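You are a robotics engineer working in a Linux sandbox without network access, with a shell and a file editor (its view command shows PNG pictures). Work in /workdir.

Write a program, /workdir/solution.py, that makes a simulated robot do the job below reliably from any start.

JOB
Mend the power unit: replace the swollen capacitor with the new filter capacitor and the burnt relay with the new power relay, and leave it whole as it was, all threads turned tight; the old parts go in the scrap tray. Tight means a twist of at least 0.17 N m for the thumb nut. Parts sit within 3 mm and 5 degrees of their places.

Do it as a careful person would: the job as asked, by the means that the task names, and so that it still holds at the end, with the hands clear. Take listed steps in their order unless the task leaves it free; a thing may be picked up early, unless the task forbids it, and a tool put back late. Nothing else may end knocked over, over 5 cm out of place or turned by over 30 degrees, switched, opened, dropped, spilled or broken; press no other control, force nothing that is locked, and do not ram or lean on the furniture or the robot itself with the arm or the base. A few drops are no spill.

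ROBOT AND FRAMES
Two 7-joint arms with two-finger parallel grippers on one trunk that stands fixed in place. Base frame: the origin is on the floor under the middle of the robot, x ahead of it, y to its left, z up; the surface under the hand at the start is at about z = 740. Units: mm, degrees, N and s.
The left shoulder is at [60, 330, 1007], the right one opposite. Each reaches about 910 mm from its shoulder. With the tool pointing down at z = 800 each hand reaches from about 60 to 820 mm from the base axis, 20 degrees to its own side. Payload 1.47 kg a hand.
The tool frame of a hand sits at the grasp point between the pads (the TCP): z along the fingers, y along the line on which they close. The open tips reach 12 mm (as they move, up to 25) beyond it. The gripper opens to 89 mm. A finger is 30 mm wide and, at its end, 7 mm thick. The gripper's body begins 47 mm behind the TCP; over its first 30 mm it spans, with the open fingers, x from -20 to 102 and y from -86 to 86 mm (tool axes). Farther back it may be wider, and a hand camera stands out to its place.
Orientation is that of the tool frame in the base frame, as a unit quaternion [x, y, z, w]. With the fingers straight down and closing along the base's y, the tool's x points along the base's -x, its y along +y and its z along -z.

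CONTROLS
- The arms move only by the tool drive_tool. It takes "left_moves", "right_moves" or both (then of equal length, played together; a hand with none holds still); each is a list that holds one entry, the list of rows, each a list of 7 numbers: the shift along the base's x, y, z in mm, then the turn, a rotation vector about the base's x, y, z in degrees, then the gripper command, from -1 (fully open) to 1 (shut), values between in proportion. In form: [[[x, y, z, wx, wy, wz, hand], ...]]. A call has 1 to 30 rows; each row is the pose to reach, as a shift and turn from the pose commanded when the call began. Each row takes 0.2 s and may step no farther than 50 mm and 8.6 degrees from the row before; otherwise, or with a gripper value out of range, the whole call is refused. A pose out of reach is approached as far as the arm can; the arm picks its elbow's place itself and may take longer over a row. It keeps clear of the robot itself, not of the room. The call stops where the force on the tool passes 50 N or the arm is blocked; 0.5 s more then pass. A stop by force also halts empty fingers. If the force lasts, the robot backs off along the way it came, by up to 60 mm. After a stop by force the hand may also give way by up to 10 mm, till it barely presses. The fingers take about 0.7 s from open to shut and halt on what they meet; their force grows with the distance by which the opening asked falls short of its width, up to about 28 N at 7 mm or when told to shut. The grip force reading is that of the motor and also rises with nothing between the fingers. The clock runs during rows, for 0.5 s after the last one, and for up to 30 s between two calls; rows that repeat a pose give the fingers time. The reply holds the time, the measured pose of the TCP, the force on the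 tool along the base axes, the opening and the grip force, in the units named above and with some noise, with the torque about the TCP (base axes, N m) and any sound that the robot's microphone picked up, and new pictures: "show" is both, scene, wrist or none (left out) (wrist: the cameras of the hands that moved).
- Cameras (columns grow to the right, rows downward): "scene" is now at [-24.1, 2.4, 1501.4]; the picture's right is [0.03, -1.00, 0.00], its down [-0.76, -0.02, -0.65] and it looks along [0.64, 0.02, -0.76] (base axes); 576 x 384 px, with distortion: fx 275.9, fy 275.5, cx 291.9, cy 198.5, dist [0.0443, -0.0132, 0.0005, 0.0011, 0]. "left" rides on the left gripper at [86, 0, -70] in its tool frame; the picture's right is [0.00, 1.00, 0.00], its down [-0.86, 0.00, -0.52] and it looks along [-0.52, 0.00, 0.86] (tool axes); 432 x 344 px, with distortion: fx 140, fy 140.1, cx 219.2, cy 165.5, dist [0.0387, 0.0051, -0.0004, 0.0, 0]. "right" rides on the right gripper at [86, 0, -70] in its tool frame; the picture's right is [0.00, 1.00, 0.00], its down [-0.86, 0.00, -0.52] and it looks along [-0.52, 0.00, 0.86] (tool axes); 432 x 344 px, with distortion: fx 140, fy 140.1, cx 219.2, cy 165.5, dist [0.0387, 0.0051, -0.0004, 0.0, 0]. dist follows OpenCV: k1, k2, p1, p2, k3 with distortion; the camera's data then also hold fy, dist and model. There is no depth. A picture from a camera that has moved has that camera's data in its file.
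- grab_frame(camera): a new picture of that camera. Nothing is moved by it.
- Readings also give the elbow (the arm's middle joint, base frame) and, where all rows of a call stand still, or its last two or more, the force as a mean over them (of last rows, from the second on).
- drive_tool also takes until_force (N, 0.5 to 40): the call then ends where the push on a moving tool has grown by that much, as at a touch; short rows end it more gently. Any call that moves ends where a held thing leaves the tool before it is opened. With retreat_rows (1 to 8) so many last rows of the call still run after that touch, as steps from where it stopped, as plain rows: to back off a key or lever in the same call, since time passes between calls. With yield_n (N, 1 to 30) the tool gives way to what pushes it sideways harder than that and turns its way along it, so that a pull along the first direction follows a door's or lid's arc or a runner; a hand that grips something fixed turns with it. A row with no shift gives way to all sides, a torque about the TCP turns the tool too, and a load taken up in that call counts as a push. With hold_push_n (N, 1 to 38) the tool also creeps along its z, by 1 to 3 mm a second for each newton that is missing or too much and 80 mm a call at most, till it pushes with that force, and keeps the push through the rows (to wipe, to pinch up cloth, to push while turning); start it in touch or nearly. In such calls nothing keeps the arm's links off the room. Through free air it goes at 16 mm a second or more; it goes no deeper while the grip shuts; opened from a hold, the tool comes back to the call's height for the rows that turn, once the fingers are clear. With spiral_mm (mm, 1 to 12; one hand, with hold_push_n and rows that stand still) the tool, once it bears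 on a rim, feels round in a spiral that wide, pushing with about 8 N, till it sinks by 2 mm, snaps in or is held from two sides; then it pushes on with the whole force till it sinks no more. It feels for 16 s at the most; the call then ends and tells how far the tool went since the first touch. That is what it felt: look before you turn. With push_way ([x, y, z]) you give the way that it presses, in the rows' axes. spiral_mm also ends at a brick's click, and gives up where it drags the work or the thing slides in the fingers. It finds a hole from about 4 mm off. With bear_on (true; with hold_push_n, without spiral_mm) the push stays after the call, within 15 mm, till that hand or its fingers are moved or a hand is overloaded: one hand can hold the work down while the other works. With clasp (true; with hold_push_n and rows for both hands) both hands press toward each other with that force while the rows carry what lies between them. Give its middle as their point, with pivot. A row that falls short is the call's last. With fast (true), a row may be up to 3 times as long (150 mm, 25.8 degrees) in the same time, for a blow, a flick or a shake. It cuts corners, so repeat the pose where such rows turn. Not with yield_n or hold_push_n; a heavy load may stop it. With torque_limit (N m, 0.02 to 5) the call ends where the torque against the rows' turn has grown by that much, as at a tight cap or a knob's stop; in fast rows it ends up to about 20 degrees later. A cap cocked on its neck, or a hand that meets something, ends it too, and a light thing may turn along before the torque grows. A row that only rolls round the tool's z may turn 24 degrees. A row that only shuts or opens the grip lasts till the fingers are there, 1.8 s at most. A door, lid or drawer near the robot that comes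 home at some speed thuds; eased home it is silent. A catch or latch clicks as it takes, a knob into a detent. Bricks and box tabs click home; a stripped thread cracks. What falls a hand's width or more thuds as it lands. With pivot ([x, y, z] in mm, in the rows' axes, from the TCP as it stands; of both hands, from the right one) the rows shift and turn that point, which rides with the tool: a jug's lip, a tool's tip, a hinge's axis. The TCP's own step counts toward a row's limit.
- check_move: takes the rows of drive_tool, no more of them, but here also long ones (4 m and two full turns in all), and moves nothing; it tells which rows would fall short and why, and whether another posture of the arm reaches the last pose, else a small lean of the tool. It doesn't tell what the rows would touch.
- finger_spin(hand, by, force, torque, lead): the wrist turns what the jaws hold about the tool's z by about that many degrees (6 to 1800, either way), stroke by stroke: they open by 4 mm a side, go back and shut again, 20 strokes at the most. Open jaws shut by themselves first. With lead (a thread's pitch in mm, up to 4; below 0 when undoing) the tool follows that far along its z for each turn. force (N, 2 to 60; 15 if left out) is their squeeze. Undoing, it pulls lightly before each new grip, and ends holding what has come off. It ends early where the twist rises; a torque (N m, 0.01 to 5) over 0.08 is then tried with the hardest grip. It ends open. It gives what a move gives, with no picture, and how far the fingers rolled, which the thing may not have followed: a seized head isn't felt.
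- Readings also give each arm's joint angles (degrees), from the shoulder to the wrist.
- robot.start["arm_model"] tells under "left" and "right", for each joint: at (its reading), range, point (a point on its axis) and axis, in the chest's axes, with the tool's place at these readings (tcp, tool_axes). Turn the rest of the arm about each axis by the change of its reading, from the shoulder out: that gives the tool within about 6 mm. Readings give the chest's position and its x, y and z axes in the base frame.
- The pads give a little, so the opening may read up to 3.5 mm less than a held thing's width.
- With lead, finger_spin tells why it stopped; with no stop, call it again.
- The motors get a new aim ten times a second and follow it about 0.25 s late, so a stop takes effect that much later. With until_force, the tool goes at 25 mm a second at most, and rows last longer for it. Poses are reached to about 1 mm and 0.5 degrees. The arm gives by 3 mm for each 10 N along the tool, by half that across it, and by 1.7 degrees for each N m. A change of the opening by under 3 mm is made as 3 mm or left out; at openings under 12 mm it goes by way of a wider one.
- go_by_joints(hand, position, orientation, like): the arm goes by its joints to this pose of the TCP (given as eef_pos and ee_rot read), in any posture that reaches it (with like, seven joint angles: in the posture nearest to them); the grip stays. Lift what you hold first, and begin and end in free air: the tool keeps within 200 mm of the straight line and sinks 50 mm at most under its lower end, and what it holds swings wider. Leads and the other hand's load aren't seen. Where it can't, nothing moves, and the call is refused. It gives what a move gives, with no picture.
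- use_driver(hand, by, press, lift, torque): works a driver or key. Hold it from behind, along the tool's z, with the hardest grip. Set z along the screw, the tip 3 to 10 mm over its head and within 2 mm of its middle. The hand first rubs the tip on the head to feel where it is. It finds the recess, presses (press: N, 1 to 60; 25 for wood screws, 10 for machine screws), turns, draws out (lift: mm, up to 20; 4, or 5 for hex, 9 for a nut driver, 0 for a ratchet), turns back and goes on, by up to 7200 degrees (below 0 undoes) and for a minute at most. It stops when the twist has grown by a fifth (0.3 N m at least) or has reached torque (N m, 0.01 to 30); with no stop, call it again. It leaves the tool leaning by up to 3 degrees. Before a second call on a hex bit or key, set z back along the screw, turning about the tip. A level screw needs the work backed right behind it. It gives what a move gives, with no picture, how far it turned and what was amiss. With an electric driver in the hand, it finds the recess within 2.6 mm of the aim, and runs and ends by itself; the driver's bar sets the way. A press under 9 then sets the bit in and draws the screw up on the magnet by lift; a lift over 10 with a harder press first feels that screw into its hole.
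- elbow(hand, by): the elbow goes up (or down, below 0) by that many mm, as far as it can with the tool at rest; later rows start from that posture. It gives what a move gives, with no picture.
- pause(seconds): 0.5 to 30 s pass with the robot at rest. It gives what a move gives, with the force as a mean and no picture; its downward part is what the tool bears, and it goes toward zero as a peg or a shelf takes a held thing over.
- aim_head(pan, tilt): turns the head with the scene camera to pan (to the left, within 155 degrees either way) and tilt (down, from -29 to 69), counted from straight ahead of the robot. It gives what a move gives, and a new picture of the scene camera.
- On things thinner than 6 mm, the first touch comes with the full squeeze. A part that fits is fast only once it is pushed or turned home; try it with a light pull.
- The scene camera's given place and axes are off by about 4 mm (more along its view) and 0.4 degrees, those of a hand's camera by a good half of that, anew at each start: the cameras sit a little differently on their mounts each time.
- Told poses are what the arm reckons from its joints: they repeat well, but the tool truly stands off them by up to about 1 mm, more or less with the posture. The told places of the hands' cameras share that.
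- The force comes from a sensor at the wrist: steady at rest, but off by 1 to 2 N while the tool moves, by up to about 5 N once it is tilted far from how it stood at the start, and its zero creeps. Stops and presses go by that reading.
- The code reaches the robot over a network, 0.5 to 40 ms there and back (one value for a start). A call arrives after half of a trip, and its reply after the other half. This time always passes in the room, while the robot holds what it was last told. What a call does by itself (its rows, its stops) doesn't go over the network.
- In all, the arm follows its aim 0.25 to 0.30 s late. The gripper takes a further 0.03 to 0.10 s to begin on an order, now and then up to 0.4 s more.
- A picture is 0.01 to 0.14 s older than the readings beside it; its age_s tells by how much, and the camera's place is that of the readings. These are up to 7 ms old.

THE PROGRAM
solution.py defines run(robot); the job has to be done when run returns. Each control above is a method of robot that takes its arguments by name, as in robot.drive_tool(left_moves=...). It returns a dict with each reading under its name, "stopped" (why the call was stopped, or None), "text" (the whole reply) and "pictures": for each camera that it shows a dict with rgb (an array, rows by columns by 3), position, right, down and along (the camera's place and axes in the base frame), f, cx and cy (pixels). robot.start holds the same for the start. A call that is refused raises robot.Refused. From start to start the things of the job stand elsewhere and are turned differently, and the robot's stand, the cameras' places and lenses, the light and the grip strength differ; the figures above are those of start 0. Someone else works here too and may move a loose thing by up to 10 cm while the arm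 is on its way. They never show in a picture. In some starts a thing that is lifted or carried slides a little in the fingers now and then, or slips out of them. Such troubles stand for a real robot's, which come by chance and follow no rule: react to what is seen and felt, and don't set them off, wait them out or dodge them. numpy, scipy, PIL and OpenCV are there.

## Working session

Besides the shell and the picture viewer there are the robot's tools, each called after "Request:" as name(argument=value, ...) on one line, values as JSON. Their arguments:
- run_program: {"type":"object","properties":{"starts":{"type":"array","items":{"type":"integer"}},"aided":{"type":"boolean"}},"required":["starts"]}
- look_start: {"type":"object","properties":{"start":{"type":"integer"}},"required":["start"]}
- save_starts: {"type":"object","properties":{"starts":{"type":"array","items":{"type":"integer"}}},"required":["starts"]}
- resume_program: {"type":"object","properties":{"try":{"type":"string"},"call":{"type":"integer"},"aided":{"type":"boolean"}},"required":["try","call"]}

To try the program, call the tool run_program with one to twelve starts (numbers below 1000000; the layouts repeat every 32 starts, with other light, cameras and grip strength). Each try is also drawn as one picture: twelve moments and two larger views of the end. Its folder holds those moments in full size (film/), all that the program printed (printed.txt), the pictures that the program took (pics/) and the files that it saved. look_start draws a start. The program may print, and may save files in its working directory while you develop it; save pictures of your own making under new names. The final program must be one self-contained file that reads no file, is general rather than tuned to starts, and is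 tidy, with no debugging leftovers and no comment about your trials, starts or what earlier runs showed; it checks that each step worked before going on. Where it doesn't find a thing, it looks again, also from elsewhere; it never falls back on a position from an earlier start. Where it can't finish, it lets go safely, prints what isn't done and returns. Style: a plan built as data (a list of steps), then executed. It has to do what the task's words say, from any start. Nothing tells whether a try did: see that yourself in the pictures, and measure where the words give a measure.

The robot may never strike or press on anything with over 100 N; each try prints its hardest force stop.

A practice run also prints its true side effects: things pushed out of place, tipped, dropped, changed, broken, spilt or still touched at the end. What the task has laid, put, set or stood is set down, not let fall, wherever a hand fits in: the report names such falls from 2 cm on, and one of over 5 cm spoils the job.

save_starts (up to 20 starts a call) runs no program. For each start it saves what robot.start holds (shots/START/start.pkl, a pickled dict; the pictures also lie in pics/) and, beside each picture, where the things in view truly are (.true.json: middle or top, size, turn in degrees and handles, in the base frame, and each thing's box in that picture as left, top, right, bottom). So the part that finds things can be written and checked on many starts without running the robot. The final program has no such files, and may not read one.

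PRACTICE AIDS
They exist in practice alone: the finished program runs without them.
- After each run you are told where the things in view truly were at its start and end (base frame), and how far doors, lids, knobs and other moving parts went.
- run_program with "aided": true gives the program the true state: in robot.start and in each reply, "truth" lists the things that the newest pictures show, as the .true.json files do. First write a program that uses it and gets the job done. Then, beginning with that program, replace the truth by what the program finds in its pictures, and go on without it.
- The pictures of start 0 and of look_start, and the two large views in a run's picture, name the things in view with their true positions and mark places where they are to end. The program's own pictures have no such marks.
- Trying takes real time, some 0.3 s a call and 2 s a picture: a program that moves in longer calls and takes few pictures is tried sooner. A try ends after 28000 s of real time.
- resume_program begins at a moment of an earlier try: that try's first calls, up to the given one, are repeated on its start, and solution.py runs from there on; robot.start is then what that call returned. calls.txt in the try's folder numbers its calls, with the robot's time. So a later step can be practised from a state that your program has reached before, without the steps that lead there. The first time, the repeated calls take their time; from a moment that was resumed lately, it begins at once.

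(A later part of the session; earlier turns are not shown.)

```bash
cd /workdir; cat dev/src/30_arm.py; cat dev/dbg.py
```

```text
# ---------------------------------------------------------------- moving an arm

# Low things that aren't looked for, such as the spares holder, count as a layer on the table.
LOW_CLUTTER, CLUTTER = 10.0, 18.0
SWAYS = (8, 3, 0)


class Arm:
    """One arm: its latest readings, and moves that keep it clear of the room."""

    LINK_MARGIN = 18.0

    def __init__(self, rig, side):
        self.rig, self.side = rig, side
        self.chain = Chain(rig.reply, side)
        self.aim = self.pose
        self.command = -1.0
        self.held = None
        self.mounts, self.barred = [], []

    def _reading(self, name):
        return self.rig.reply[f"{self.side}_{name}"]

    @property
    def pose(self):
        pose = shift(*self._reading("eef_pos"))
        pose[:3, :3] = Rot.from_quat(self._reading("ee_rot")).as_matrix()
        return pose

    @property
    def joints(self):
        return np.array(self._reading("joint angles"))

    @property
    def width(self):
        return self._reading("width")

    @property
    def force(self):
        return np.array(self.rig.reply.get(f"{self.side}_mean force", self._reading("force")))

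    @property
    def torque(self):
        return np.array(self._reading("ft_torque"))

    @property
    def other(self):
        return self.rig.left if self.side == "right" else self.rig.right

    @property
    def parked(self):
        return apart(self.aim, self.rig.home(self)) < 1

    def view_of(self, picture):
        """The view of a picture just taken. Pictures with the open, empty hand also tell how the camera sits."""
        if self.width > OPEN - 3 and len(self.mounts) < 6:
            self.mounts.append(find_mount(picture, self.width))
        mounts, shares = map(np.array, zip(*self.mounts))
        return View(picture, self.pose, self.width, np.average(mounts, 0, (shares + 0.01) ** 8)).without_hand()

    def look(self):
        self.rest(1)
        return self.view_of(self.rig.robot.grab_frame(camera=self.side)["pictures"][self.side])

    def move(self, *goals, step=30.0, hold=0, **options):
        """Go straight from pose to pose. Tells why the move was stopped, or None."""
        poses = [pose for a, b in zip((self.aim,) + goals, goals) for pose in poses_between(a, b, step, 7.5)]
        while poses:
            now, poses = poses[:24], poses[24:]
            rows = [[*(pose - self.aim)[:3, 3], *rotvec(pose @ inv(self.aim)), self.command] for pose in now]
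            rows += rows[-1:] * (0 if poses else hold)
            stopped = self.rig.call("drive_tool", **{self.side + "_moves": [np.array(rows).tolist()]}, **options)
            if stopped and "row's line" in stopped:
                way = (now[-1] - self.aim)[:3, 3]
                share = np.clip((self.pose - self.aim)[:3, 3] @ way / max(way @ way, 1e-9), 0, 1)
                self.aim = shift(*way * share) @ self.aim
            elif stopped or any("out of reach" in key for key in self.rig.reply):
                self.aim = self.pose
                stopped = stopped or "out of reach"
            else:
                self.aim = at_height(now[-1], self.pose[2, 3]) if "hold_push_n" in options else now[-1]
            if stopped:
                return stopped
        return None

    def go(self, goal, step=30.0, hold=0):
        """A straight move through free air."""
        self._check(self.move(goal, step=step, hold=hold))

    def _check(self, stopped):
        self.rig.check_holds()
        if stopped:
            raise Slipped(f"the {self.side} hand was stopped: {stopped}")

    def feel(self, goal, force=4.0, step=5.0):
        """Go toward a pose till something is touched. Tells how many mm of the way were left."""
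        stopped = self.move(goal, step=step, until_force=force)
        self._check(stopped and "force on the tool changed" not in stopped and stopped)
        return float(np.linalg.norm((goal - self.pose)[:3, 3])) if stopped else 0.0

    def rest(self, rows=3):
        """Stand still for a moment, which gives the force as a mean."""
        self.move(self.aim, hold=rows - 1)

    def steady_force(self):
        self.rest()
        return self.force

    def open(self, width=OPEN):
        self.command = float(np.clip(1 - 2 * width / OPEN, -1, 1))
        for rows in (1, 3):
            if abs(self.width - width) > 2.5:
                self.rest(rows)
        if self.held:
            self.held.seen, self.held.holder, self.held = self.held.pose, None, None

    def shut(self):
        self.command = 1.0
        self.move(self.aim)
        self.rest(2)
        return self.width

    def hold(self, piece, pose=None, purpose="use"):
        """Note that the piece, at this pose, is now in this hand, where the fingers have centred it."""
        piece.up = piece.tipped(self.pose) if purpose == "tip" else piece.top if pose is None else UP
        middle = piece.bounds[0].pose
        grip = inv(self.pose) @ (piece.pose if pose is None else pose) @ middle
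        grip = aligning(grip[:3, :3] @ piece.face_toward(grip[1, :3]), (0, 1, 0)) @ grip
        grip[1, 3] = 0
        piece.grip, piece.holder, piece.purpose, self.held = grip @ inv(middle), self, purpose, piece
        piece.fitted, piece.fell, piece.balked, piece.close_views = False, piece.fell and purpose != "use", False, []

    def grips(self, piece):
        return -4.5 < self.width - piece.width < 4

    def spin(self, **options):
        stopped = self.rig.call("finger_spin", hand=self.side, **options)
        self.aim = self.pose
        self.command = 1.0 if self._reading("gripper_force") > 8 else 1 - 2 * self.width / OPEN
        return stopped or ""

    def balls(self, width=None):
        """Balls in the tool frame that cover the hand with what it holds, or else the empty hand at this opening."""
        balls = hand_balls(self.width if width is None else width)
        if width is not None or not self.held:
            return balls
        pose, half = self.held.bounds[0]
        filling = itertools.product(*(np.linspace(6 - reach, reach - 6, int(reach / 9) + 1) for reach in half))
        points = np.vstack([carry(pose, list(filling)), [(0, y, 6 - self.held.pins) for y in (-5, 5)]])
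        return np.vstack([balls, np.c_[carry(self.held.grip, points), np.full(len(points), 7)]])

    def hand_gap(self, poses, boxes, width=None):
        """How far the hand stays from the boxes at these tool poses."""
        balls = self.balls(width)
        return (distance_to(boxes, np.array([carry(pose, balls[:, :3]) for pose in poses])) - balls[:, 3]).min()

    def above(self, pose):
        """The lowest pose straight above this one in which the hand and its load are clear of the things."""
        boxes, poses = self.rig.obstacles(floor=LOW_CLUTTER), [raised(pose, up) for up in range(0, 120, 4)]
        return next((each for each in poses if self.hand_gap([each], boxes) > 8), poses[-1])

    def _padded_balls(self, postures, width=None):
        """The middles and radii of balls that cover the arm, with a margin, and the hand with its load."""
        middles, radii = self.chain.balls(postures, self.balls(width))
        return middles, radii + self.LINK_MARGIN * (np.arange(len(radii)) < LINKS)

    def _gaps(self, paths, boxes, width=None, shun_other=True):
        """How far the links and the hand stay from the boxes and the other arm, for each posture of these paths."""
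        middles, radii = self._padded_balls(paths.reshape(-1, 7), width)
        gaps = np.minimum(distance_to(boxes, middles), self.other.distance(middles) if shun_other else 1e4) - radii
        return np.minimum.reduceat(gaps, [0, LINKS], 1).reshape(*paths.shape[:2], 2)

    def distance(self, points):
        """How far these points are from this arm as it stands, less a margin."""
        middles, radii = self.chain.balls(self.joints, self.balls())
        between = cdist(points.reshape(-1, 3), middles[0, radii > 5.8]) - radii[radii > 5.8]
        return between.min(-1).reshape(points.shape[:-1]) - 8

    def _merits(self, firsts, poses, width=None):
        """How well each posture for the first pose suits straight moves through the others."""
        way = [pose for a, b in zip(poses, poses[1:]) for pose in poses_between(a, b, 25, 10)]
        paths = self.chain.follow(firsts, [poses[0]] + way)
        middles, radii = self._padded_balls(paths.reshape(-1, 7))
        gap = distance_to(self.rig.obstacles(floor=0), middles[:, :LINKS]) - radii[:LINKS]
        gap = np.minimum(gap.reshape(len(paths), -1).min(1),
                         self._gaps(paths, self.rig.room(), width, self.other.parked).min((1, 2)))
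        play, bend = self.chain.play(paths).min(1), paths[..., 3].min(1)
        merit = (np.minimum(gap, 30) + np.minimum(play, 25) + 0.6 * np.minimum(np.abs(paths[..., 5]).min(1), 25)
                 + np.minimum(bend, 55) - 0.25 * np.abs(firsts[:, 2])
                 - 0.08 * np.abs(firsts[:, 4]) - 0.02 * np.abs(firsts - self.joints).sum(1))
        return np.where((gap > 0) & (play > 7) & (bend > 35), merit, -np.inf)

    def postures_for(self, poses, width=None):
        """Postures for the first pose from which the others can be reached in straight moves, best first."""
        firsts = self.chain.postures(poses[0], self.joints)
        merits = self._merits(firsts, poses, width) if len(firsts) else np.zeros(0)
        order = np.argsort(-merits)[:np.isfinite(merits).sum()]
        return firsts[order], merits[order]

    def reaches(self, *poses, width=None):
        is_barred = any(np.abs((poses[0] - pose) * (20, 20, 20, 1)).max() < 5 for pose in self.barred)
        return not is_barred and len(self.postures_for(poses, width)[0]) > 0

    def fits(self, poses, margin, width=None, floor=0.0):
        """Whether the hand has room at these poses, and the arm can go straight from one to the next."""
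        boxes = self.rig.room() + self.rig.obstacles(floor=floor)
        return self.hand_gap(poses, boxes, width) > margin and self.reaches(*poses, width=width)

    def leads_through(self, *poses):
        """Whether straight moves lead through these poses from the posture that the arm has now."""
        return bool(np.isfinite(self._merits(self.joints[None], [self.aim, *poses])[0]))

    def _free(self, paths, boxes):
        """Which paths of postures keep away from the boxes and the other arm, as far as their ends allow."""
        gaps, along = self._gaps(paths, boxes), np.linspace(0, 1, paths.shape[1])[:, None]
        needed = np.minimum(gaps[:, :1] - 2 + 15 * along, gaps[:, -1:] - 2 + 15 * (1 - along))
        needed = np.minimum(needed, (-8, 5) if self.held else (8, 12))
        return (gaps >= needed).all((1, 2)) & (gaps[:, -1] > -8).all(1)

    def _route(self, goal, boxes):
        """Postures that lead to the goal posture without coming near anything, or None."""
        start, halfway = self.joints, (self.joints + goal) / 2

        def paths(vias, count):
            return np.concatenate([np.linspace(start, vias, count), np.linspace(vias, goal, count)]).swapaxes(0, 1)

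        for spread in (0, 8, 16, 28, 40):
            vias = halfway + spread * self.rig.random.normal(size=(60 if spread else 1, 7))
            vias = vias[self._free(paths(vias, 10), boxes) & (self.chain.play(vias) > 3)]
            for via in sorted(vias, key=lambda each: np.linalg.norm(each - halfway)):
                if self._free(paths(via[None], 60), boxes)[0]:
                    return [via, goal] if spread else [goal]
        return None

    def _kept_low(self, postures, boxes, sway):
        """Bend the way through these postures so that the load stays low and far from the table's edges.

        That is where a fall does least harm. The way sways aside by so many steps at most.
        Gives the postures of the bent way, and its poses.
        """
        stations = np.clip(np.arange(-4, len(postures) + 4), 0, len(postures) - 1)
        postures = postures[stations]
        poses, (balls, radii) = self.chain.forward(postures)[0], self._padded_balls(postures)
        middles = (poses @ self.held.grip @ self.held.bounds[0].pose)[:, :3, 3]
        course = np.linspace(middles[0], middles[-1], stations[-1] + 1)[stations]
        wrists = poses[:, :3, 3] - 290 * poses[:, :3, 2] - self.chain.points[0]
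        stretch = max(*np.linalg.norm(wrists[[0, -1]], axis=1), 690)
        across = unit_vector(np.cross(UP, course[-1] - course[0] + (0, 1e-3, 0)))
        offsets = np.array([14 * out * across + 10 * up * UP for out in range(-sway, sway + 1) for up in range(-7, 11)])
        steps = cdist(offsets, offsets)
        steps, home = np.where(steps < 18, np.hypot(steps, 12), np.inf), np.abs(offsets).sum(1).argmin()
        total, came = np.where(np.arange(len(offsets)) == home, 0, np.inf), []
        for station in range(1, len(stations)):
            spots = course[station] + offsets
            risk = np.maximum(spots[:, 2] - TABLE, 1) * (1 + (140 / np.maximum(self.rig.inland(spots), 20)) ** 2)
            options = total + steps * risk[:, None]
            came.append(options.argmin(1))
            total, shifts = options.min(1), spots - middles[station]
            live = np.isfinite(total) & (spots[:, 2] > TABLE)
            outer = balls[station, 6:] + shifts[live, None]
            gaps = (np.minimum(distance_to(boxes, outer), self.other.distance(outer)) - radii[6:]).min(1)
            excess = np.linalg.norm(wrists[station] + shifts[live], axis=1) - stretch
            total[live] += 300 * (np.maximum(12 - gaps, 0) ** 2 + np.maximum(excess, 0) ** 2)
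            total[~live] = np.inf
        nodes = [home]
        for before in reversed(came):
            nodes.insert(0, before[nodes[0]])
        bends = offsets[nodes]
        bends[1:-1] = (bends[:-2] + 2 * bends[1:-1] + bends[2:]) / 4
        poses[:, :3, 3] += course + bends - middles
        return self.chain.follow(postures, [poses] * 4)[:, -1], list(poses)

    def _low_route(self, goal, boxes, sway):
        """Postures that lead to the goal posture while the load stays low, or None."""
        postures, _ = self._kept_low(np.linspace(self.joints, goal, 25), boxes, sway)
        for stride in (4, 2):
            route = postures[::stride]
            path = np.vstack([np.linspace(a, b, 4) for a, b in zip(route, route[1:])])
            if self.chain.play(route[1:]).min() > 3 and self._free(path[None], boxes)[0]:
                return list(route[1:])
        return None

    def _direct_way(self, poses, winding, boxes, least):
        """Poses that lead to the first of these by plain moves and end in a posture of at least this merit, or None.

        On top of the shortest turn, the hand rolls by the winding on its way.
        """
        way = [self.aim] + poses_between(self.aim, poses[0], 15, 6, 60 if winding else 1)
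        way = [pose @ turn(z=roll) for pose, roll in zip(way, np.linspace(0, winding, len(way)))]
        path = self.chain.follow(self.joints, way)
        if self.chain.play(path).min() < 6 or not self._merits(path[:, -1], poses) > least:
            return None
        if not self.held or len(way) == 2:
            return poses[:1] if self._free(path, boxes)[0] else None
        for sway in SWAYS:
            way = self._kept_low(path[0, ::2 if winding else 1], boxes, sway)[1][1:-1] + poses[:1]
            bent = self.chain.follow(self.joints, [self.aim] + way)
            if self.chain.play(bent).min() > 6 and self._free(bent, boxes) and self._merits(bent[:, -1], poses) > least:
                return way
        return None

    def travel(self, pose, then=(), onward=()):
        """Go to a pose in free air, in a posture that suits the straight moves then to come and, if it can, onward."""
        poses = [pose, *then, *onward] if onward and self.reaches(pose, *then, *onward) else [pose, *then]
        boxes = self.rig.room() + self.rig.obstacles(floor=LOW_CLUTTER if self.held else CLUTTER)
        for _ in range(3):
            goals, merits = self.postures_for(poses)
            least = max(merits, default=-1e3) - (60 if self.held else 14)
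            windings = (0, 360, -360) if self.held else (0,)
            way = next(filter(None, (self._direct_way(poses, winding, boxes, least) for winding in windings)), None)
            if way:
                return self._check(self.move(*way, step=40))
            routes = itertools.chain((self._low_route(goal, boxes, sway) for goal in goals[:12:3] for sway in SWAYS
                                      if self.held),
                                     (self._route(goal, boxes) for goal in goals[:8]))
            route = next(filter(None, routes), None)
            if route and self._follow(route, pose):
                return None
        self.barred.append(pose)
        raise Slipped(f"the {self.side} arm has no free way to {np.round(pose[:3, 3])}")

    def _follow(self, route, end):
        """Go through the postures of a route in short legs. Tells whether the robot took them all."""
        for target in route:
            start = self.joints
            legs = int(np.ceil(np.max(np.abs(target - start) / [25, 20, 30, 25, 60, 40, 120]) + 1e-6))
            for leg in range(1, legs + 1):
                posture = start + (target - start) * leg / legs
                pose = end if leg == legs and target is route[-1] else self.chain.forward(posture)[0][0]
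                try:
                    stopped = self.rig.call("go_by_joints", hand=self.side, position=pose[:3, 3].tolist(),
                                            orientation=Rot.from_matrix(pose[:3, :3]).as_quat().tolist(),
                                            like=posture.tolist())
                except self.rig.robot.Refused:
                    return False
                self.aim = self.pose if stopped else pose
                self._check(stopped)
        return True




# ================= DEV LOGGING =================
import pickle, time, traceback, sys, builtins
_log = open("log.txt", "w", buffering=1)
def print(*a, **k):
    builtins.print(*a, file=_log)
    if isinstance(a[0], str) and not a[0].startswith(("[", " ", "=")): builtins.print(*a)
np.set_printoptions(precision=1, suppress=True, linewidth=200)
_D = dict(n=0, calls=0, truth={}, fits=[])
_NAMES = {"guard": "vented guard"}
def _t(rig): return "[%d %.0fs]" % (_D["calls"], rig.reply["time_s"])
_call = Rig.call
def _call2(s, name, **kw):
    try: r = _call(s, name, **kw); _D["calls"] += 1
    except s.robot.Refused as e:
        print(_t(s), "REFUSED", name, e, getattr(s, kw.get("hand", "left")).joints, {k: np.array(v) for k, v in kw.items() if k != "hand"}); raise
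    a = s.left if kw.get("hand") == "left" or "left_moves" in kw else s.right
    if "path" in _D and a.held: _D["path"].append(a.held.middle)
    ex = {k: v for k, v in s.reply.items() if 'joints allow' not in k and not k.startswith(('left_', 'right_', 'hardest', 'stops so', 'chest', 'head', 'time', 'text', 'pictures', 'truth', 'stopped', 'arm_model'))}
    if ex or (r and 'force on the tool changed' not in r and 'torque grew' not in r): print(_t(s), name, str(ex)[:150], str(r)[:110], 'z %.1f w %.1f' % (a.pose[2, 3], a.width))
    return r
Rig.call = _call2
def _slim(rig): return {k: v for k, v in rig.reply.items() if k not in ("pictures", "text")}
def _state(rig):
    return dict(reply=_slim(rig), table=rig.table, scrap=rig.scrap, taken=[tuple(b) for b in rig.taken], calls=_D["calls"],
                things={t.name: (t.seen, t.fitted, t.holder and t.holder.side, getattr(t, "grip", None)) for t in rig.things},
                more={t.name: {k: getattr(t, k, None) for k in ("recalled", "fell", "purpose", "up")} for t in rig.things},
                arms={a.side: (a.aim, a.command, a.mounts) for a in (rig.left, rig.right)}, overview=[getattr(v, "raw", None) for v in rig.overview], n=_D["n"], start=_D["start"])
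_wd = withdraw
def withdraw(arm):
    if arm.side == "right": pickle.dump(_state(arm.rig), open("trouble%03d.pkl" % _D["calls"], "wb"))
    _wd(arm)
def _look(s):
    s.rest(1)
    rep = s.rig.robot.grab_frame(camera=s.side); _D["calls"] += 1
    _D["truth"] = {t['name']: t for t in rep.get('truth', [])}; _D["n"] += 1
    n = len(s.mounts); v = s.view_of(rep["pictures"][s.side]); v.n = _D["n"]; v.raw = (rep["pictures"][s.side], v.tool, v.width, inv(v.tool) @ v.pose)
    if len(s.mounts) > n: print("   mount", s.side, (inv(NOMINAL_MOUNT) @ s.mounts[-1][0])[:3, 3], "%.2f" % s.mounts[-1][1])
    pickle.dump(dict(reply=_slim(s.rig), pic=rep["pictures"][s.side], truth=_D["truth"], tool=s.pose, w=s.width, side=s.side, mount=inv(v.tool) @ v.pose, table=s.rig.table, call=_D["calls"],
                     state={t.name: (t.pose, t.fitted, t.holder and t.holder.side) for t in s.rig.things}, other=s.other.pose, full=dict(_state(s.rig), overview=None)), open("v%03d.pkl" % v.n, "wb"))
    return v
Arm.look = _look
def _err(thing, pose, axes=LEVEL):
    t = _D["truth"].get(_NAMES.get(thing.name, thing.name))
    if pose is None: return "none"
    c = carry(pose, (0, 0, (thing.length - thing.pins) / 2) if isinstance(thing, Piece) else (0, 0, 45 if 'unit' in thing.name else 11))
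    lies = abs(pose[2, 2]) < 0.7
    yaw = heading(-pose[:3, 2]) if lies else heading(pose[:3, 0]) - 90 * ('tray' not in thing.name)
    out = "at %s yaw %.1f tilt %.0f" % (c, yaw, np.degrees(np.arccos(np.clip(pose[2, 2], -1, 1))))
    if t: out += " ERR %s yaw %.1f (tilt %s)" % ((c - t['centre']) @ axes[:3, :3], wrap(yaw - t['yaw']), t['tilt'])
    return out
_settle = Rig._settle
def _settle2(s, thing, pose, views, *a, **k):
    r = _settle(s, thing, pose, views, *a, **k); _D["fits"].append(round(float(r[1]), 2)); return r
Rig._settle = _settle2
_spot = Rig.spot
def _spot2(s, thing, views, *a, **k):
    _D["fits"] = []; t = time.process_time(); r = _spot(s, thing, views, *a, **k)
    print(_t(s), "v%d" % getattr(views[-1], 'n', 0), "spot", thing.name, _err(thing, thing.seen), sorted(_D["fits"])[::-1][:3], "%.1fs" % (time.process_time() - t))
    pickle.dump((thing.name, thing.seen), open("f%03d_%s.pkl" % (getattr(views[-1], 'n', 0), thing.name[:7].replace(' ', '_')), "wb")); return r
Rig.spot = _spot2
_held = Rig.held_pose
def _held2(s, piece, *views):
    r = _held(s, piece, *views); ax = piece.holder.pose; view = views[-1]
    print(_t(s), "v%d" % view.n, "held", piece.name, "moved", (carry(r, piece.shape.middle) - carry(piece.pose, piece.shape.middle)) @ ax[:3, :3], rotvec(r @ inv(piece.pose)) @ ax[:3, :3], "ERR" + _err(piece, r, ax).partition("ERR")[2])
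    pickle.dump((piece.name, r), open("f%03d_%s.pkl" % (view.n, piece.name[:7].replace(' ', '_')), "wb")); return r
Rig.held_pose = _held2
_rk = read_key
def read_key(rig, part, views):
    g = part.grip; r = _rk(rig, part, views); print("   key", r, "%.1f" % rotvec(inv(g) @ part.grip)[2]); return r
def _srep(s, what):
    p = inv(s.piece.place) @ s.piece.pose; t = [t for t in s.arm.rig.reply.get("truth", []) if t["name"] == _NAMES.get(s.piece.name, s.piece.name)]
    print("  ", _t(s.arm.rig), what, "xyh", p[:3, 3], "rot", rotvec(p), "F", s.arm.force - s.zero, "T", np.round(1000 * (s.arm.torque - s.slack)), t and (t[0]["centre"], t[0]["yaw"], t[0]["tilt"]))
_tc = Seating.touch
def _tc2(s, o):
    r = _tc(s, o); _srep(s, "touch %s" % np.array(o, float)); return r
Seating.touch = _tc2
_sw = Seating.sweep
def _sw2(s, o):
    r = _sw(s, o); _srep(s, "sweep %s -> %s" % (o, r and round(r, 1))); return r
Seating.sweep = _sw2
_tn = Seating.turned
def _tn2(s, by):
    if sys._getframe(1).f_code.co_name == "plug": _srep(s, "push")
    return _tn(s, by)
Seating.turned = _tn2
_rs = Rig.refine_by_sockets
def _rs2(s, v):
    u = s.unit.pose; _rs(s, v); print("   sockets", (s.unit.pose - u)[:3, 3])
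Rig.refine_by_sockets = _rs2
_lg = Seating.let_go
def _lg2(s):
    _srep(s, "let go"); _lg(s)
Seating.let_go = _lg2
_shut = Arm.shut
def _shut2(s):
    r = _shut(s); print(_t(s.rig), "shut", s.side, r, "grip", s._reading("gripper_force"), s.force); return r
Arm.shut = _shut2
_co = carry_out
def carry_out(rig, step):
    pickle.dump(_state(rig), open("step%02d.pkl" % PLAN.index(step), "wb"))
    t = time.time(); print("==", step.what, _t(rig)); _co(rig, step); print("   real %.0fs" % (time.time() - t))
_tv = Arm.travel
def _tv2(s, *a, **k):
    _D["path"] = []; c = _D["calls"]
    try: _tv(s, *a, **k)
    finally:
        P = np.array(_D.pop("path"))
        if len(P) and _D["calls"] - c > 1: print("   carried in", _D["calls"] - c, "calls: least x over edge %.0f, top %.0f" % (P[:, 0].min() - s.rig.table[0][0], P[:, 2].max() - TABLE))
Arm.travel = _tv2
_pu = pick_up
def pick_up(rig, arm, piece, purposes):
    _pu(rig, arm, piece, purposes); print("   pick", arm.side, piece.holder and (piece.purpose, rotvec(inv(arm.aim) @ FINGERS_DOWN)))
_fl = Arm.feel
def _fl2(s, *a, **k):
    r = _fl(s, *a, **k)
    if sys._getframe(1).f_code.co_name != "touch" and r: print("   feel", sys._getframe(1).f_code.co_name, "short %.1f" % r)
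    return r
Arm.feel = _fl2
_ms = Rig.measure
def _ms2(s, thing, view):
    r = _ms(s, thing, view)
    if getattr(thing, "close_views", None): print("   traced", _err(thing, thing.seen))
    return r
Rig.measure = _ms2
_mv = Arm.move
def _mv2(s, *g, **k):
    t0 = s.torque; r = _mv(s, *g, **k)
    if "torque_limit" in k and "hold_push_n" not in k: print("   tight test", r and r[:60], t0 * 1000, s.torque * 1000)
    return r
Arm.move = _mv2
_thg = tray_has_gained
def tray_has_gained(rig, arm):
    n = len(rig.scrap); r = _thg(rig, arm); print("   tray", n, len(rig.scrap), r); return r
_run = run
def run(robot):
    _D["start"] = {k: v for k, v in robot.start.items() if k != "pictures"}
    try: _run(robot)
    except Exception: print(traceback.format_exc())
```

```bash
cd /workdir; cat dev/src/27_things.py | sed -n 1,200p; cat dev/x7.py dev/resume.py; ls runs/057_start371 | grep -v "^v\|^f" | head -40
```

```text
# ---------------------------------------------------------------- the things of the job

def pad_shape(width):
    """The outlines of the finger pads in the tool frame; they tell how the camera sits on its mount."""
    pads = NOTHING
    for side in (-1, 1):
        outline = (line((15, 1.5 * side, -1), (15, 5 * side, -1), (1, 0, 0), step=0.6)
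                   + line((15, 7.85 * side, -3), (15, 7.85 * side, -11), (1, 0, 0), step=1.6)
                   + line((15, 8.8 * side, -18), (15, 8.8 * side, -32), (1, 0, 0), step=2)
                   + line((11, 0.45 * side, 0), (-10, 0.45 * side, 0), (0, -side, 0), step=2)
                   + line((-14.9, 0, -4), (-14.9, 0, -34), (0, -side, 0), step=2)
                   + face(rectangle((-15, 15), (-40, 0)), 0, "black", side).placed(turn(x=90))
                   + face(rectangle((0, 40), sorted((0, 8 * side))), 15, "black").placed(turn(y=90)))
        pads += outline.placed(shift(0, side * width / 2, tip_reach(width)))
    return pads


def vented_wall(slots, length, half):
    """A wall of the guard, with its outside at z = 0. Its slots count only where they are seen fairly square on."""
    borders = (line((x + side, -length / 2, z), (x + side, length / 2, z), normal, normal / 2, step=7)
               for x in slots for side in (-1.6, 1.6) for z, normal in ((0, UP), (-1.5, -UP)))
    fields = (face(rectangle((x - 3.5, x + 3.5), (-length / 2, length / 2)), 0, "slotted", 4.0, 7) for x in slots)
    return sum((*borders, *fields), solid((-half, half), (-28, 27), (-1.8, 0)))


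# The unit's frame lies on the table under its middle, with y toward the transformer.
STUD = shift(0, -48, 0)
BASE_TOP, SOCKET_TOP, STUD_TOP = 27.0, 36.8, 90.0
SOCKETS = (patch(square(13.8), SOCKET_TOP, "cream", 1.5).placed(STUD @ shift(x=-31))
           + patch(rectangle((-11.9, 11.9), (-14.8, 14.8)), SOCKET_TOP, "cream", 1.5).placed(STUD @ shift(x=31)))
LABEL = (-58, -40), (11, 81)
FITTINGS = [box(STUD @ shift(x=x), (-14, 14), (-15, 15), (BASE_TOP, SOCKET_TOP)) for x in (-31, 31)]
FITTINGS.append(box(LEVEL, *LABEL, (BASE_TOP, BASE_TOP + 1.5)))
PEGS = sum((patch(square(2.8), 31, "black", 1.5).placed(STUD @ shift(x, y)) for x in (-52, 52) for y in (-22.3, 22.3)),
           NOTHING)
UNIT = (prism(rectangle((-66.7, 66.7), (-94.7, 94.7)), (3, BASE_TOP), "slate", step=4).edges_only()
        + face(rectangle((-37, 66), (-16, 10)), BASE_TOP, "slate", step=8)
        + face(rectangle((-66, -38), (-16, 7)), BASE_TOP, "slate", step=8)
        + face(rectangle((40, 66), (10, 94)), BASE_TOP, "slate", step=8)
        + face(rectangle((-66, 66), (-94, -79)), BASE_TOP, "slate", step=8)
        + face(rectangle((-66, 66), (84, 94)), BASE_TOP, "slate", step=8)
        + patch(rectangle(*LABEL), BASE_TOP, "yellow", 4)
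        + patch(rectangle((-10, 10), (22, 76)), 81, None, 5)
        + face(rectangle((-30, -17), (31, 65)), 74, "brass", step=5) + (SOCKETS + PEGS).edges_only()
        + solid((-67, 67), (-95, 95), (3, BASE_TOP)) + solid((-15, 15), (17, 80), (BASE_TOP, 81))
        + solid((-33, 33), (28, 68), (BASE_TOP + 8, 74)) + solid((-3, 3), (-3, 3), (BASE_TOP, STUD_TOP)).placed(STUD))

# A part's frame lies under the middle of its body, with z from the pins to the head and the key mark toward -y.
CAPACITOR = sum((line((3 * side, -14.6, 4), (3 * side, -14.6, 33), (0.17 * side, -1, 0), warm=(-side, 0, 0))
                 for side in (-1, 1)),
                prism(circle(14.75), (0.6, 35.3), "blue", None, "blue") + patch(circle(12.4, 24), 35.3, "silver"))
CAPACITOR.colours = np.where((CAPACITOR.spots[:, 0, 1] < -14.4) & (CAPACITOR.spots[:, 0, 2] > 3), "silver",
                             CAPACITOR.colours)
RELAY = sum((line((12.8, -12, 3.6), (12.8, 12, 3.6), (1, 0, 0), warm=UP).placed(turn(z=angle))
             for angle in (0, 90, 180, 270)),
            prism(square(12.55), (3.6, 29.3), "orange", "orange", rims=(1,))
            + prism(square(12.55), (0, 3.6), "black", None, "black", rims=(0,)))
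OLD_CAPACITOR = prism(circle(14.75), (0.6, 35.3), "brown", "brown", "brown")
OLD_RELAY = prism(square(12.55), (0, 29.3), "brown", "brown", "black")
BORE = face(circle(2.4, 10), 0, "bore", 6.0, 1.2) + patch(circle(2.9, 20), 0, None)
NUT = sum((solid((-10.6, 10.6), (-4.4, 4.4), (4, 13)).placed(turn(z=angle)) for angle in (0, 45, 90, 135)),
          prism(circle(11, 28), (4, 13), "brass", "brass", "brass", step=2)
          + prism(circle(6.5, 12), (0, 4), "brass", None, None, 3, (0,))
          + BORE.placed(shift(z=13)) + BORE.placed(turn(x=180)))
GUARD = sum((vented_wall(range(-reach, reach + 1, 8), 31, half).placed(turn(z=yaw) @ shift(0, -out, 29.5) @ turn(x=90))
             for yaw, out, half, reach in ((0, 28, 58, 48), (90, 58, 28, 16), (180, 28, 58, 48), (270, 58, 28, 16))),
            vented_wall([side * x for side in (-1, 1) for x in range(20, 49, 7)], 35, 58).placed(shift(z=56))
            + prism(rectangle((-58, 58), (-28, 28)), (0, 56), "silver", "silver", "silver", step=4)
            + patch(rectangle((-56, 56), (-26, 26)), 0, "slotted", 4).placed(turn(x=180)))
TRAY_FLOOR = 4.0
TRAY = sum((solid((-65, 65), sorted((46 * side, 50 * side)), (0, 22))
            + solid(sorted((61 * side, 65 * side)), (-50, 50), (0, 22)) for side in (-1, 1)),
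           prism(rectangle((-63, 63), (-48, 48)), (0, 22), "red", "red", step=7, rims=(1,))
           + solid((-65, 65), (-50, 50), (0, TRAY_FLOOR)))
POSTER_LEAN = turn(y=-60)
POSTER = ((patch(rectangle((0, 297), (-210, 210)), 0, None, 12)
           + face(rectangle((0, 60), (-210, 210)), 0, "not table", step=14)
           + solid((0, 297), (-210, 210), (-40, 0))).placed(POSTER_LEAN)
          + face(rectangle((-36, 0), (-250, 250)), 0, "table", step=14)
          + face(rectangle((0, 45), (210, 270)), 0, "table", step=10)
          + face(rectangle((0, 45), (-270, -210)), 0, "table", step=10))
PINS = 8.0
OFFER_HOLD = 10.5
LEAN = 25.0


class Thing:
    """A thing on the table: how it looks, the room that it takes, and where it was last seen."""

    def __init__(self, name, shape, colour, size, bounds=None, yaws=range(0, 360, 15)):
        self.name, self.shape, self.colour, self.size = name, shape, colour, size
        self.bounds, self.rests, self.yaws, self.axis = bounds or shape.solids, [LEVEL], yaws, 0
        self.seen, self.recalled, self.holder, self.fitted, self.fell = None, None, None, False, False

    @property
    def pose(self):
        return self.seen

    @property
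    def middle(self):
        return carry(self.pose, self.bounds[0].pose[:3, 3])

    def boxes(self, frame=LEVEL):
        return [] if self.pose is None else [Box(frame @ self.pose @ pose, half) for pose, half in self.bounds]

    def look_alikes(self, pose):
        """This pose, and others that may be taken for it."""
        return [pose]


class Piece(Thing):
    """A thing that belongs on the unit, at its home. It is either fitted there, held, or lies loose.

    It is picked up for one of three purposes: to use it, to move it elsewhere, or to tip it onto a better face.
    """

    def __init__(self, name, shape, colour, extent, unit, home, fitted, depth, pins=0.0, is_round=False):
        x, y, z = extent
        super().__init__(name, shape, colour, y, [box(LEVEL, (-x / 2, x / 2), (-y / 2, y / 2), (0, z))])
        self.unit, self.home, self.fitted, self.is_new = unit, STUD @ home, fitted, not fitted
        self.width, self.length, self.depth, self.pins, self.is_round = y, z, depth, pins, is_round
        self.grip, self.purpose, self.up, self.balked = None, None, UP, False
        self.close_views, self.axis = [], 2 * (x == y)
        self.rests = [shift(z=pins), shift(z=z) @ turn(y=180), shift(z=y / 2) @ turn(x=-90)]
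        if x != y:
            self.rests.append(shift(z=x / 2) @ turn(y=90))

    @property
    def pose(self):
        if self.holder:
            return self.holder.pose @ self.grip
        return self.place if self.fitted else self.seen

    @property
    def place(self):
        return None if self.unit.pose is None else self.unit.pose @ self.home

    @property
    def top(self):
        return self.face_toward(self.pose[2, :3])

    def look_alikes(self, pose):
        middle = self.bounds[0].pose
        flips = [turn(y=180)] if self.axis else [turn(x=angle) for angle in (90, 180, 270)]
        return [pose] + [raised(pose @ middle @ flip @ inv(middle), -self.pins * round(pose[2, 2])) for flip in flips]

    def face_toward(self, direction):
        """The normal, in its own frame, of the part of its surface that faces most in this direction."""
        if abs(unit_vector(direction)[2]) > 0.7:
            return np.sign(direction[2]) * UP
        angle = heading(direction)
        return turn(z=angle if self.is_round else 90 * round(angle / 90))[:3, 0]

    def span(self, way):
        """How far it extends along a direction of its own frame."""
        if self.is_round:
            return self.width * np.hypot(*way[:2]) + self.length * abs(way[2])
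        return 2 * np.abs(way) @ self.bounds[0].half

    def tips_left(self, top):
        """How often it has to be tipped before it can be used, if this face is up."""
        if self.pins:
            return int(self.is_new and abs(top[2]) > 0.5)
        return 0 if top[2] > 0.5 else 1 if abs(top[2]) < 0.5 and (self.is_round or abs(top[0]) > 0.5) else 2

    def tipped(self, tool):
        """What points up when a hand that takes it at this slanting pose has tipped it, all but onto its next face."""
        toward = -tool[:3, 2] @ self.pose[:3, :3]
        return unit_vector(self.face_toward(toward - toward @ self.top * self.top) + 0.14 * self.top)

    def head_grasp(self, depth=None):
        """The tool pose, in its own frame, at which the fingertips reach this far down from its head.

        The hand that takes a plug-in part leans toward the robot, as it can't reach the sockets otherwise.
        """
        head = shift(z=self.length - (self.depth if depth is None else depth))
        if self.pins:
            head = head @ shift(x=-6) @ turn(y=-LEAN) @ shift(x=FINGER_HALF) @ turn(z=180)
        return head @ FINGERS_DOWN @ shift(z=-tip_reach(self.width))

    def resting(self, x, y, level, yaw):
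        """The pose in which it would rest at this spot once set down, turned by yaw about the vertical."""
        pose = turn(z=yaw) @ aligning(self.pose[:3, :3] @ self.up, UP) @ self.pose
        high = self.span(self.up) / 2 + self.pins * (self.up[2] > 0.5)
        return shift(*(x, y, level + high) - carry(pose, self.bounds[0].pose[:3, 3])) @ pose

    def _grasp_frames(self):
        """Frames at its middle, with z out of its top and y along a line on which the fingers can close."""
        top, axes = self.top, np.eye(4)
        lies = abs(top[2]) < 0.5
        ahead = -UP if lies else np.array([-1.0, 0, 0])
        axes[:3, :3] = np.array([ahead, np.cross(top, ahead), top]).T
        turned = [axes @ turn(z=yaw) for yaw in range(0, 360, 30 if self.is_round and not lies else 90)]
        middle = self.pose @ self.bounds[0].pose
        return [middle @ each for each in turned if abs(self.span(each[:3, 1]) - self.width) < 1]

    def _tipping_grasps(self):
        """Slanting grasps after which the hand can set it on a better face without meeting the table first."""
        balls, rise = hand_balls(self.width + 16), max(self.span(self.top) / 2 - 22, 0)
        radii = balls[:, 3] + 7 * (balls[:, 3] > 10)

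def _run(robot):
    rig = resumed(robot, "055_start347/v010.pkl"); rig.overview = resumed(robot, "055_start347/step05.pkl").overview
    _D.update(calls=105, n=10); rig.poster.seen = flat(803, 163, yaw=-6)
    carry_out(rig, PLAN[5])

def resumed(robot, path):
    st = pickle.load(open("/workdir/runs/" + path, "rb"))
    if "full" in st: st = st["full"]
    _D.update(start=st["start"], calls=st["calls"], n=st["n"])
    class Stub: start = st["start"]
    g = Rig(Stub); g.robot, g.reply = robot, st["reply"]
    g.table = st['table']; g.scrap = st['scrap']; g.taken = [Box(*b) for b in st['taken']]
    for t in g.things:
        t.seen, t.fitted, h, t.grip = st['things'][t.name]
        t.__dict__.update(st.get("more", {}).get(t.name, dict(purpose="use")))
        if h: t.holder = getattr(g, h); t.holder.held = t
    for a in (g.left, g.right): a.aim, a.command, a.mounts = st['arms'][a.side]
    for raw in st["overview"] or []:
        v = View(*raw).without_hand(); v.raw = raw; g.overview.append(v)
    return g
def truth(rig, name, what=""):
    t = [t for t in rig.reply.get("truth", []) if t["name"] == name]
    print("   T", _t(rig), what, t and (t[0]["centre"], t[0]["yaw"], t[0]["tilt"]), "L", rig.left.force, rig.left.width, "R", rig.right.force, rig.right.width)
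def go_on(robot, path, first, last=None):
    g = resumed(robot, path)
    global Rig
    PLAN_ALL = list(PLAN)
    for step in PLAN_ALL[first:last]:
        try: carry_out(g, step)
        except Failed as trouble:
            print(f"Can't {step.what}: {trouble}."); break
def roll_of(rig, part, what=""):
    t = [t for t in rig.reply.get("truth", []) if t["name"] == part.name]
    if not t: return print("   no truth", what)
    t = t[0]; P = part.pose; rs = np.arange(-40, 40, .2); h = np.array([heading(-(P @ turn(z=r))[:3, 1]) for r in rs]); k = np.abs(wrap(h - t["yaw"])).argmin()
    print("   R", _t(rig), what, "roll %.1f" % rs[k], "tilt %.1f/%d" % (np.degrees(np.arccos(np.clip(P[2, 2], -1, 1))), t["tilt"]), (t["centre"] - carry(P, (0, 0, (part.length - part.pins) / 2))) @ P[:3, :3], "g", P[2, :3], "w", part.holder.width)
calls.txt
log.txt
pics
printed.txt
solution.py
step00.pkl
step01.pkl
step02.pkl
step03.pkl
step04.pkl
step05.pkl
step06.pkl
step07.pkl
step08.pkl
step09.pkl
step10.pkl
trouble390.pkl
trouble425.pkl
trouble456.pkl
trouble487.pkl
trouble518.pkl
trouble554.pkl
trouble585.pkl
trouble616.pkl
trouble647.pkl
trouble678.pkl
trouble680.pkl
trouble681.pkl
trouble682.pkl
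```

```bash
cd /workdir; cat dev/src/20_chain.py; for s in 354 360; do dev/lg.sh 057_start$s | grep -n -B8 -A6 REFUSED | cut -c1-250 | head -50; grep REFUSED runs/057_start$s/log.txt | cut -c1-600; done
```

```text
# ---------------------------------------------------------------- arm geometry

OPEN = 89.0
FINGER_HALF = 15.0
LINKS = 11


def tip_reach(width):
    """How far the fingertips stand beyond the TCP at this opening."""
    return float(np.interp(width, [0, 22, 36, 45, 60, 75, 89], [24.6, 25.4, 24.7, 23.7, 21.1, 17.2, 12.3]))


def hand_balls(width):
    """Balls (x, y, z, radius) in the tool frame that cover the fingers, the body and the camera."""
    tip, half = tip_reach(width), width / 2
    balls = [(0, 0, -140, 48), (-36, 0, -100, 27), (86, 0, -70, 26), (50, 0, -100, 24)]
    for side in (-1, 1):
        balls += [(x, side * (half + 4), tip - back, 4.5) for x in (-11, 0, 11) for back in (4.5, 12, 20, 28, 36)]
        balls += [(x, side * (half + 8), tip - back, 5.5) for x in (-5, 5) for back in (19, 28, 36)]
        balls += [(0, side * (half + 10), tip - 46, 14), (0, side * (half + 24), tip - 63, 19),
                  (0, side * 24, -80, 33), (0, side * 20, -112, 38)]
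    return np.array(balls, float)


class Chain:
    """The joints of one arm. Its methods take many postures at once, one to a row."""

    def __init__(self, start, side):
        model = start["arm_model"][side]
        chest = np.eye(4)
        chest[:3, :3], chest[:3, 3] = np.array(start["chest axes"]).T, start["chest position"]
        self.zero, self.mirror = np.array(model["at"]), 1 if side == "left" else -1
        self.low, self.high = np.array(model["range"]).T
        self.points = carry(chest, model["point"])
        self.axes = unit_vector(model["axis"]) @ chest[:3, :3].T
        self.tool = np.eye(4)
        self.tool[:3, :3] = Rot.from_matrix(np.array(model["tool_axes"]).T).as_matrix()
        self.tool[:3, 3] = model["tcp"]
        self.tool = chest @ self.tool
        self.cross = np.array([np.cross(np.eye(3), axis) for axis in self.axes])

    def forward(self, postures):
        """The tool poses, and the points and axes of the joints."""
        angles = np.radians(np.atleast_2d(postures) - self.zero)[..., None, None]
        turns = np.eye(3) + np.sin(angles) * self.cross + (1 - np.cos(angles)) * (self.cross @ self.cross)
        links = np.tile(np.eye(4), turns.shape[:2] + (1, 1))
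        links[..., :3, :3] = turns
        links[..., :3, 3] = self.points - np.einsum("njab,jb->nja", turns, self.points)
        for joint in range(1, 7):
            links[:, joint] = links[:, joint - 1] @ links[:, joint]
        points = np.einsum("njab,jb->nja", links[..., :3, :3], self.points) + links[..., :3, 3]
        axes = np.einsum("njab,jb->nja", links[..., :3, :3], self.axes)
        return links[:, 6] @ self.tool, points, axes

    def _toward(self, postures, pose, damping):
        """The least change of the joints that leads toward the pose, and how far off the tool is."""
        tools, points, axes = self.forward(postures)
        lever = 200.0
        jacobian = np.concatenate([np.cross(axes, tools[:, None, :3, 3] - points), lever * axes], -1)
        off = np.c_[pose[..., :3, 3] - tools[:, :3, 3],
                    lever * Rot.from_matrix(pose[..., :3, :3] @ tools[:, :3, :3].transpose(0, 2, 1)).as_rotvec()]
        normal = jacobian.transpose(0, 2, 1) @ jacobian + damping ** 2 * np.eye(6)
        change = (jacobian @ np.linalg.solve(normal, off[..., None]))[..., 0]
        return np.degrees(change), np.linalg.norm(off, axis=1)

    def postures(self, pose, near):
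        """A spread of postures that reach the pose, with the elbow up and the forearm not turned over."""
        bearing = heading(pose[:3, 3] - self.points[0]) * np.sign(self.axes[0, 2])
        found = np.array([near] + [[bearing - 0.6 * swivel, 35, swivel, 90, wrist, 70, near[6]]
                                   for swivel in range(-120, 121, 15) for wrist in (-70, 0, 70)], float)
        for _ in range(28):
            change, off = self._toward(found, pose, 8.0)
            found += change * np.minimum(1, 25 / (np.abs(change).max(1, keepdims=True) + 1e-9))
        found = wrap(found)
        return found[(off < 0.5) & (self.play(found) > 3) & (np.abs(found[:, 4]) < 125)]

    def follow(self, postures, poses):
        """The postures that the controller passes while the tool moves through these poses."""
        postures, path = np.atleast_2d(postures).astype(float), []
        for pose in poses:
            for _ in range(2):
                change, off = self._toward(postures, pose, 2.0)
                postures = postures + np.clip(change, -15, 15)
            path.append(np.where(off[:, None] < 3, postures, self.high))
        return np.stack(path, 1)

    def play(self, postures):
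        """How far the joint nearest to its end is from that end."""
        return np.minimum(postures - self.low, self.high - postures).min(-1)

    def balls(self, postures, hand):
        """The middles and radii of balls that cover the arm: LINKS of them, then the given ones of the hand."""
        tools, points, axes = self.forward(postures)
        shoulder, elbow, wrist, flange = points[:, 0], points[:, 3], points[:, 5], points[:, 6]
        upper, forearm = (axis * np.sign(np.sum(axis * along, 1, keepdims=True))
                          for axis, along in ((axes[:, 2], elbow - shoulder), (axes[:, 4], wrist - elbow)))
        bracket = self.mirror * axes[:, 3]
        links = [(shoulder + 140 * upper, 65), (shoulder + 255 * upper - 10 * bracket, 52),
                 (elbow - 20 * bracket, 55), (elbow + 72 * bracket, 58),
                 (wrist - 255 * forearm + 68 * bracket, 55), (wrist - 230 * forearm, 55),
                 (wrist - 140 * forearm, 52), (wrist - 25 * forearm + 50 * axes[:, 5], 48),
                 (wrist - 25 * forearm - 50 * axes[:, 5], 48), (flange - 110 * tools[:, :3, 2], 55),
                 (flange - 40 * tools[:, :3, 2], 50)]
        held = hand[:, :3] @ tools[:, :3, :3].transpose(0, 2, 1) + tools[:, None, :3, 3]
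        middles = np.concatenate([np.stack([middle for middle, _ in links], 1), held], 1)
        return middles, np.r_[[radius for _, radius in links], hand[:, 3]]


def poses_between(first, last, step=15.0, angle=6.0, least=1):
    """Poses along the straight way from one pose to another, without the first."""
    way, spin = last[:3, 3] - first[:3, 3], rotvec(last @ inv(first))
    count = max(least, int(np.ceil(max(np.linalg.norm(way) / step, np.linalg.norm(spin) / angle) - 1e-6)))
    poses = []
    for share in np.arange(1, count + 1) / count:
        pose = turn(*spin * share) @ first
        pose[:3, 3] = first[:3, 3] + way * share
        poses.append(pose)
    return poses


34-[104 315s] v9 spot cap at [544.5 52.4 755. ] yaw 150.5 tilt 91 [1.41, 1.41, 1.41] 1.2s
35- traced at [544.8 52.5 755.1] yaw 150.4 tilt 92
36-[108 322s] shut left 29.7 grip 27.9 [-0.1 -0.4 -0.4]
37-[111 324s] v10 held cap moved [-0.1 0.1 -0.5] [ 0. -0.8 -0. ] ERR
38- pick left ('use', array([ 0.5, -2.1, -29.6]))
39- carried in 3 calls: least x over edge 120, top 60
40-[117 343s] v11 held cap moved [-0.2 0. 0.2] [ 0. -0.7 -0. ] ERR
41- key True -1.0
42:[120 348s] REFUSED go_by_joints it found no way there; nothing moved [ 41. 14.6 30.8 139.9 -27.8 72.4 -143.6] {'position': array([ 69.3, -149.5, 741.8]), 'orientation': array([-0.6, 0.7, -0.
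43:[120 348s] REFUSED go_by_joints it found no way there; nothing moved [ 41. 14.6 30.8 139.9 -27.8 72.4 -143.6] {'position': array([176.7, -21.9, 739.7]), 'orientation': array([-0.5, 0.9, -0.2
44:[120 348s] REFUSED go_by_joints it found no way there; nothing moved [ 41. 14.6 30.8 139.9 -27.8 72.4 -143.6] {'position': array([165.8, 7. , 734.1]), 'orientation': array([-0.4, 0.9, -0.1, 
45-plug in the cap: the right arm has no free way to [545. 104. 831.]
46-[130 362s] v12 held cap moved [ 0. -0.1 -0.2] [ 0. -0.2 -0. ] ERR
47- key True -0.2
48-[136 372s] v13 held cap moved [-0.7 -0.1 0.7] [-0. 0.4 0. ] ERR
49-[140 377s] shut right 30.1 grip 28.1 [-0.3 -0.7 0.2]
50- carried in 8 calls: least x over edge 110, top 108
[120 348s] REFUSED go_by_joints it found no way there; nothing moved [  41.    14.6   30.8  139.9  -27.8   72.4 -143.6] {'position': array([  69.3, -149.5,  741.8]), 'orientation': array([-0.6,  0.7, -0.3, -0.2]), 'like': array([  31.6,   29.2,   56.5,  146.8,  -29.7,   68.9, -141.4])}
[120 348s] REFUSED go_by_joints it found no way there; nothing moved [  41.    14.6   30.8  139.9  -27.8   72.4 -143.6] {'position': array([176.7, -21.9, 739.7]), 'orientation': array([-0.5,  0.9, -0.2, -0.1]), 'like': array([  26.1,   28.1,   45.1,  132.3,  -27.9,   58.9, -144.2])}
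[120 348s] REFUSED go_by_joints it found no way there; nothing moved [  41.    14.6   30.8  139.9  -27.8   72.4 -143.6] {'position': array([165.8,   7. , 734.1]), 'orientation': array([-0.4,  0.9, -0.1, -0.2]), 'like': array([  27. ,   31.7,   43.8,  128.4,  -22.5,   56.8, -144.9])}
45-[124 354s] v13 spot cap at [542.7 106.4 754.9] yaw -27.9 tilt 90 [1.45, 1.45, 1.42] 1.2s
46- traced at [541.9 106.6 754.1] yaw -28.1 tilt 91
47-[128 361s] shut left 29.7 grip 28.4 [0.1 0.6 1. ]
48-[131 363s] v14 held cap moved [ 0.2 0.1 -0.6] [ 0.1 -0.2 0. ] ERR
49- pick left ('use', array([ -1.5, -0.4, 151.9]))
50- carried in 2 calls: least x over edge 120, top 75
51-[136 373s] v15 held cap moved [ 0.3 -0. -0.1] [ 0. -0.1 0. ] ERR
52- key True -0.3
53:[139 378s] REFUSED go_by_joints it found no way there; nothing moved [ 40.1 13.3 31.6 140.5 -27.5 72.9 -143.1] {'position': array([ 73.3, -154.3, 746.1]), 'orientation': array([-0.6, 0.7, -0
54:[139 378s] REFUSED go_by_joints it found no way there; nothing moved [ 40.1 13.3 31.6 140.5 -27.5 72.9 -143.1] {'position': array([177.8, -26.3, 746.2]), 'orientation': array([-0.5, 0.9, -0.
55:[139 378s] REFUSED go_by_joints it found no way there; nothing moved [ 40.1 13.3 31.6 140.5 -27.5 72.9 -143.1] {'position': array([166.7, 3.4, 741.1]), 'orientation': array([-0.4, 0.9, -0.1,
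56-plug in the cap: the right arm has no free way to [545. 99. 851.]
57-[149 394s] v16 held cap moved [-0.2 -0. 0.4] [0. 0.6 0. ] ERR
58- key True -0.1
59-[156 405s] v17 held cap moved [ 0.3 -0.1 -0.2] [0. 0.1 0. ] ERR
60-[160 410s] shut right 30.0 grip 28.4 [ 0.4 -0.6 0.1]
61- carried in 8 calls: least x over edge 86, top 89
[139 378s] REFUSED go_by_joints it found no way there; nothing moved [  40.1   13.3   31.6  140.5  -27.5   72.9 -143.1] {'position': array([  73.3, -154.3,  746.1]), 'orientation': array([-0.6,  0.7, -0.3, -0.2]), 'like': array([  31.1,   27.6,   56.8,  147.6,  -28.9,   69.2, -141.1])}
[139 378s] REFUSED go_by_joints it found no way there; nothing moved [  40.1   13.3   31.6  140.5  -27.5   72.9 -143.1] {'position': array([177.8, -26.3, 746.2]), 'orientation': array([-0.5,  0.9, -0.2, -0.1]), 'like': array([  25. ,   26.6,   46. ,  133.1,  -27.1,   59.3, -143.8])}
[139 378s] REFUSED go_by_joints it found no way there; nothing moved [  40.1   13.3   31.6  140.5  -27.5   72.9 -143.1] {'position': array([166.7,   3.4, 741.1]), 'orientation': array([-0.4,  0.9, -0.1, -0.2]), 'like': array([  26. ,   30.2,   44.7,  129.2,  -21.7,   57.3, -144.5])}
```

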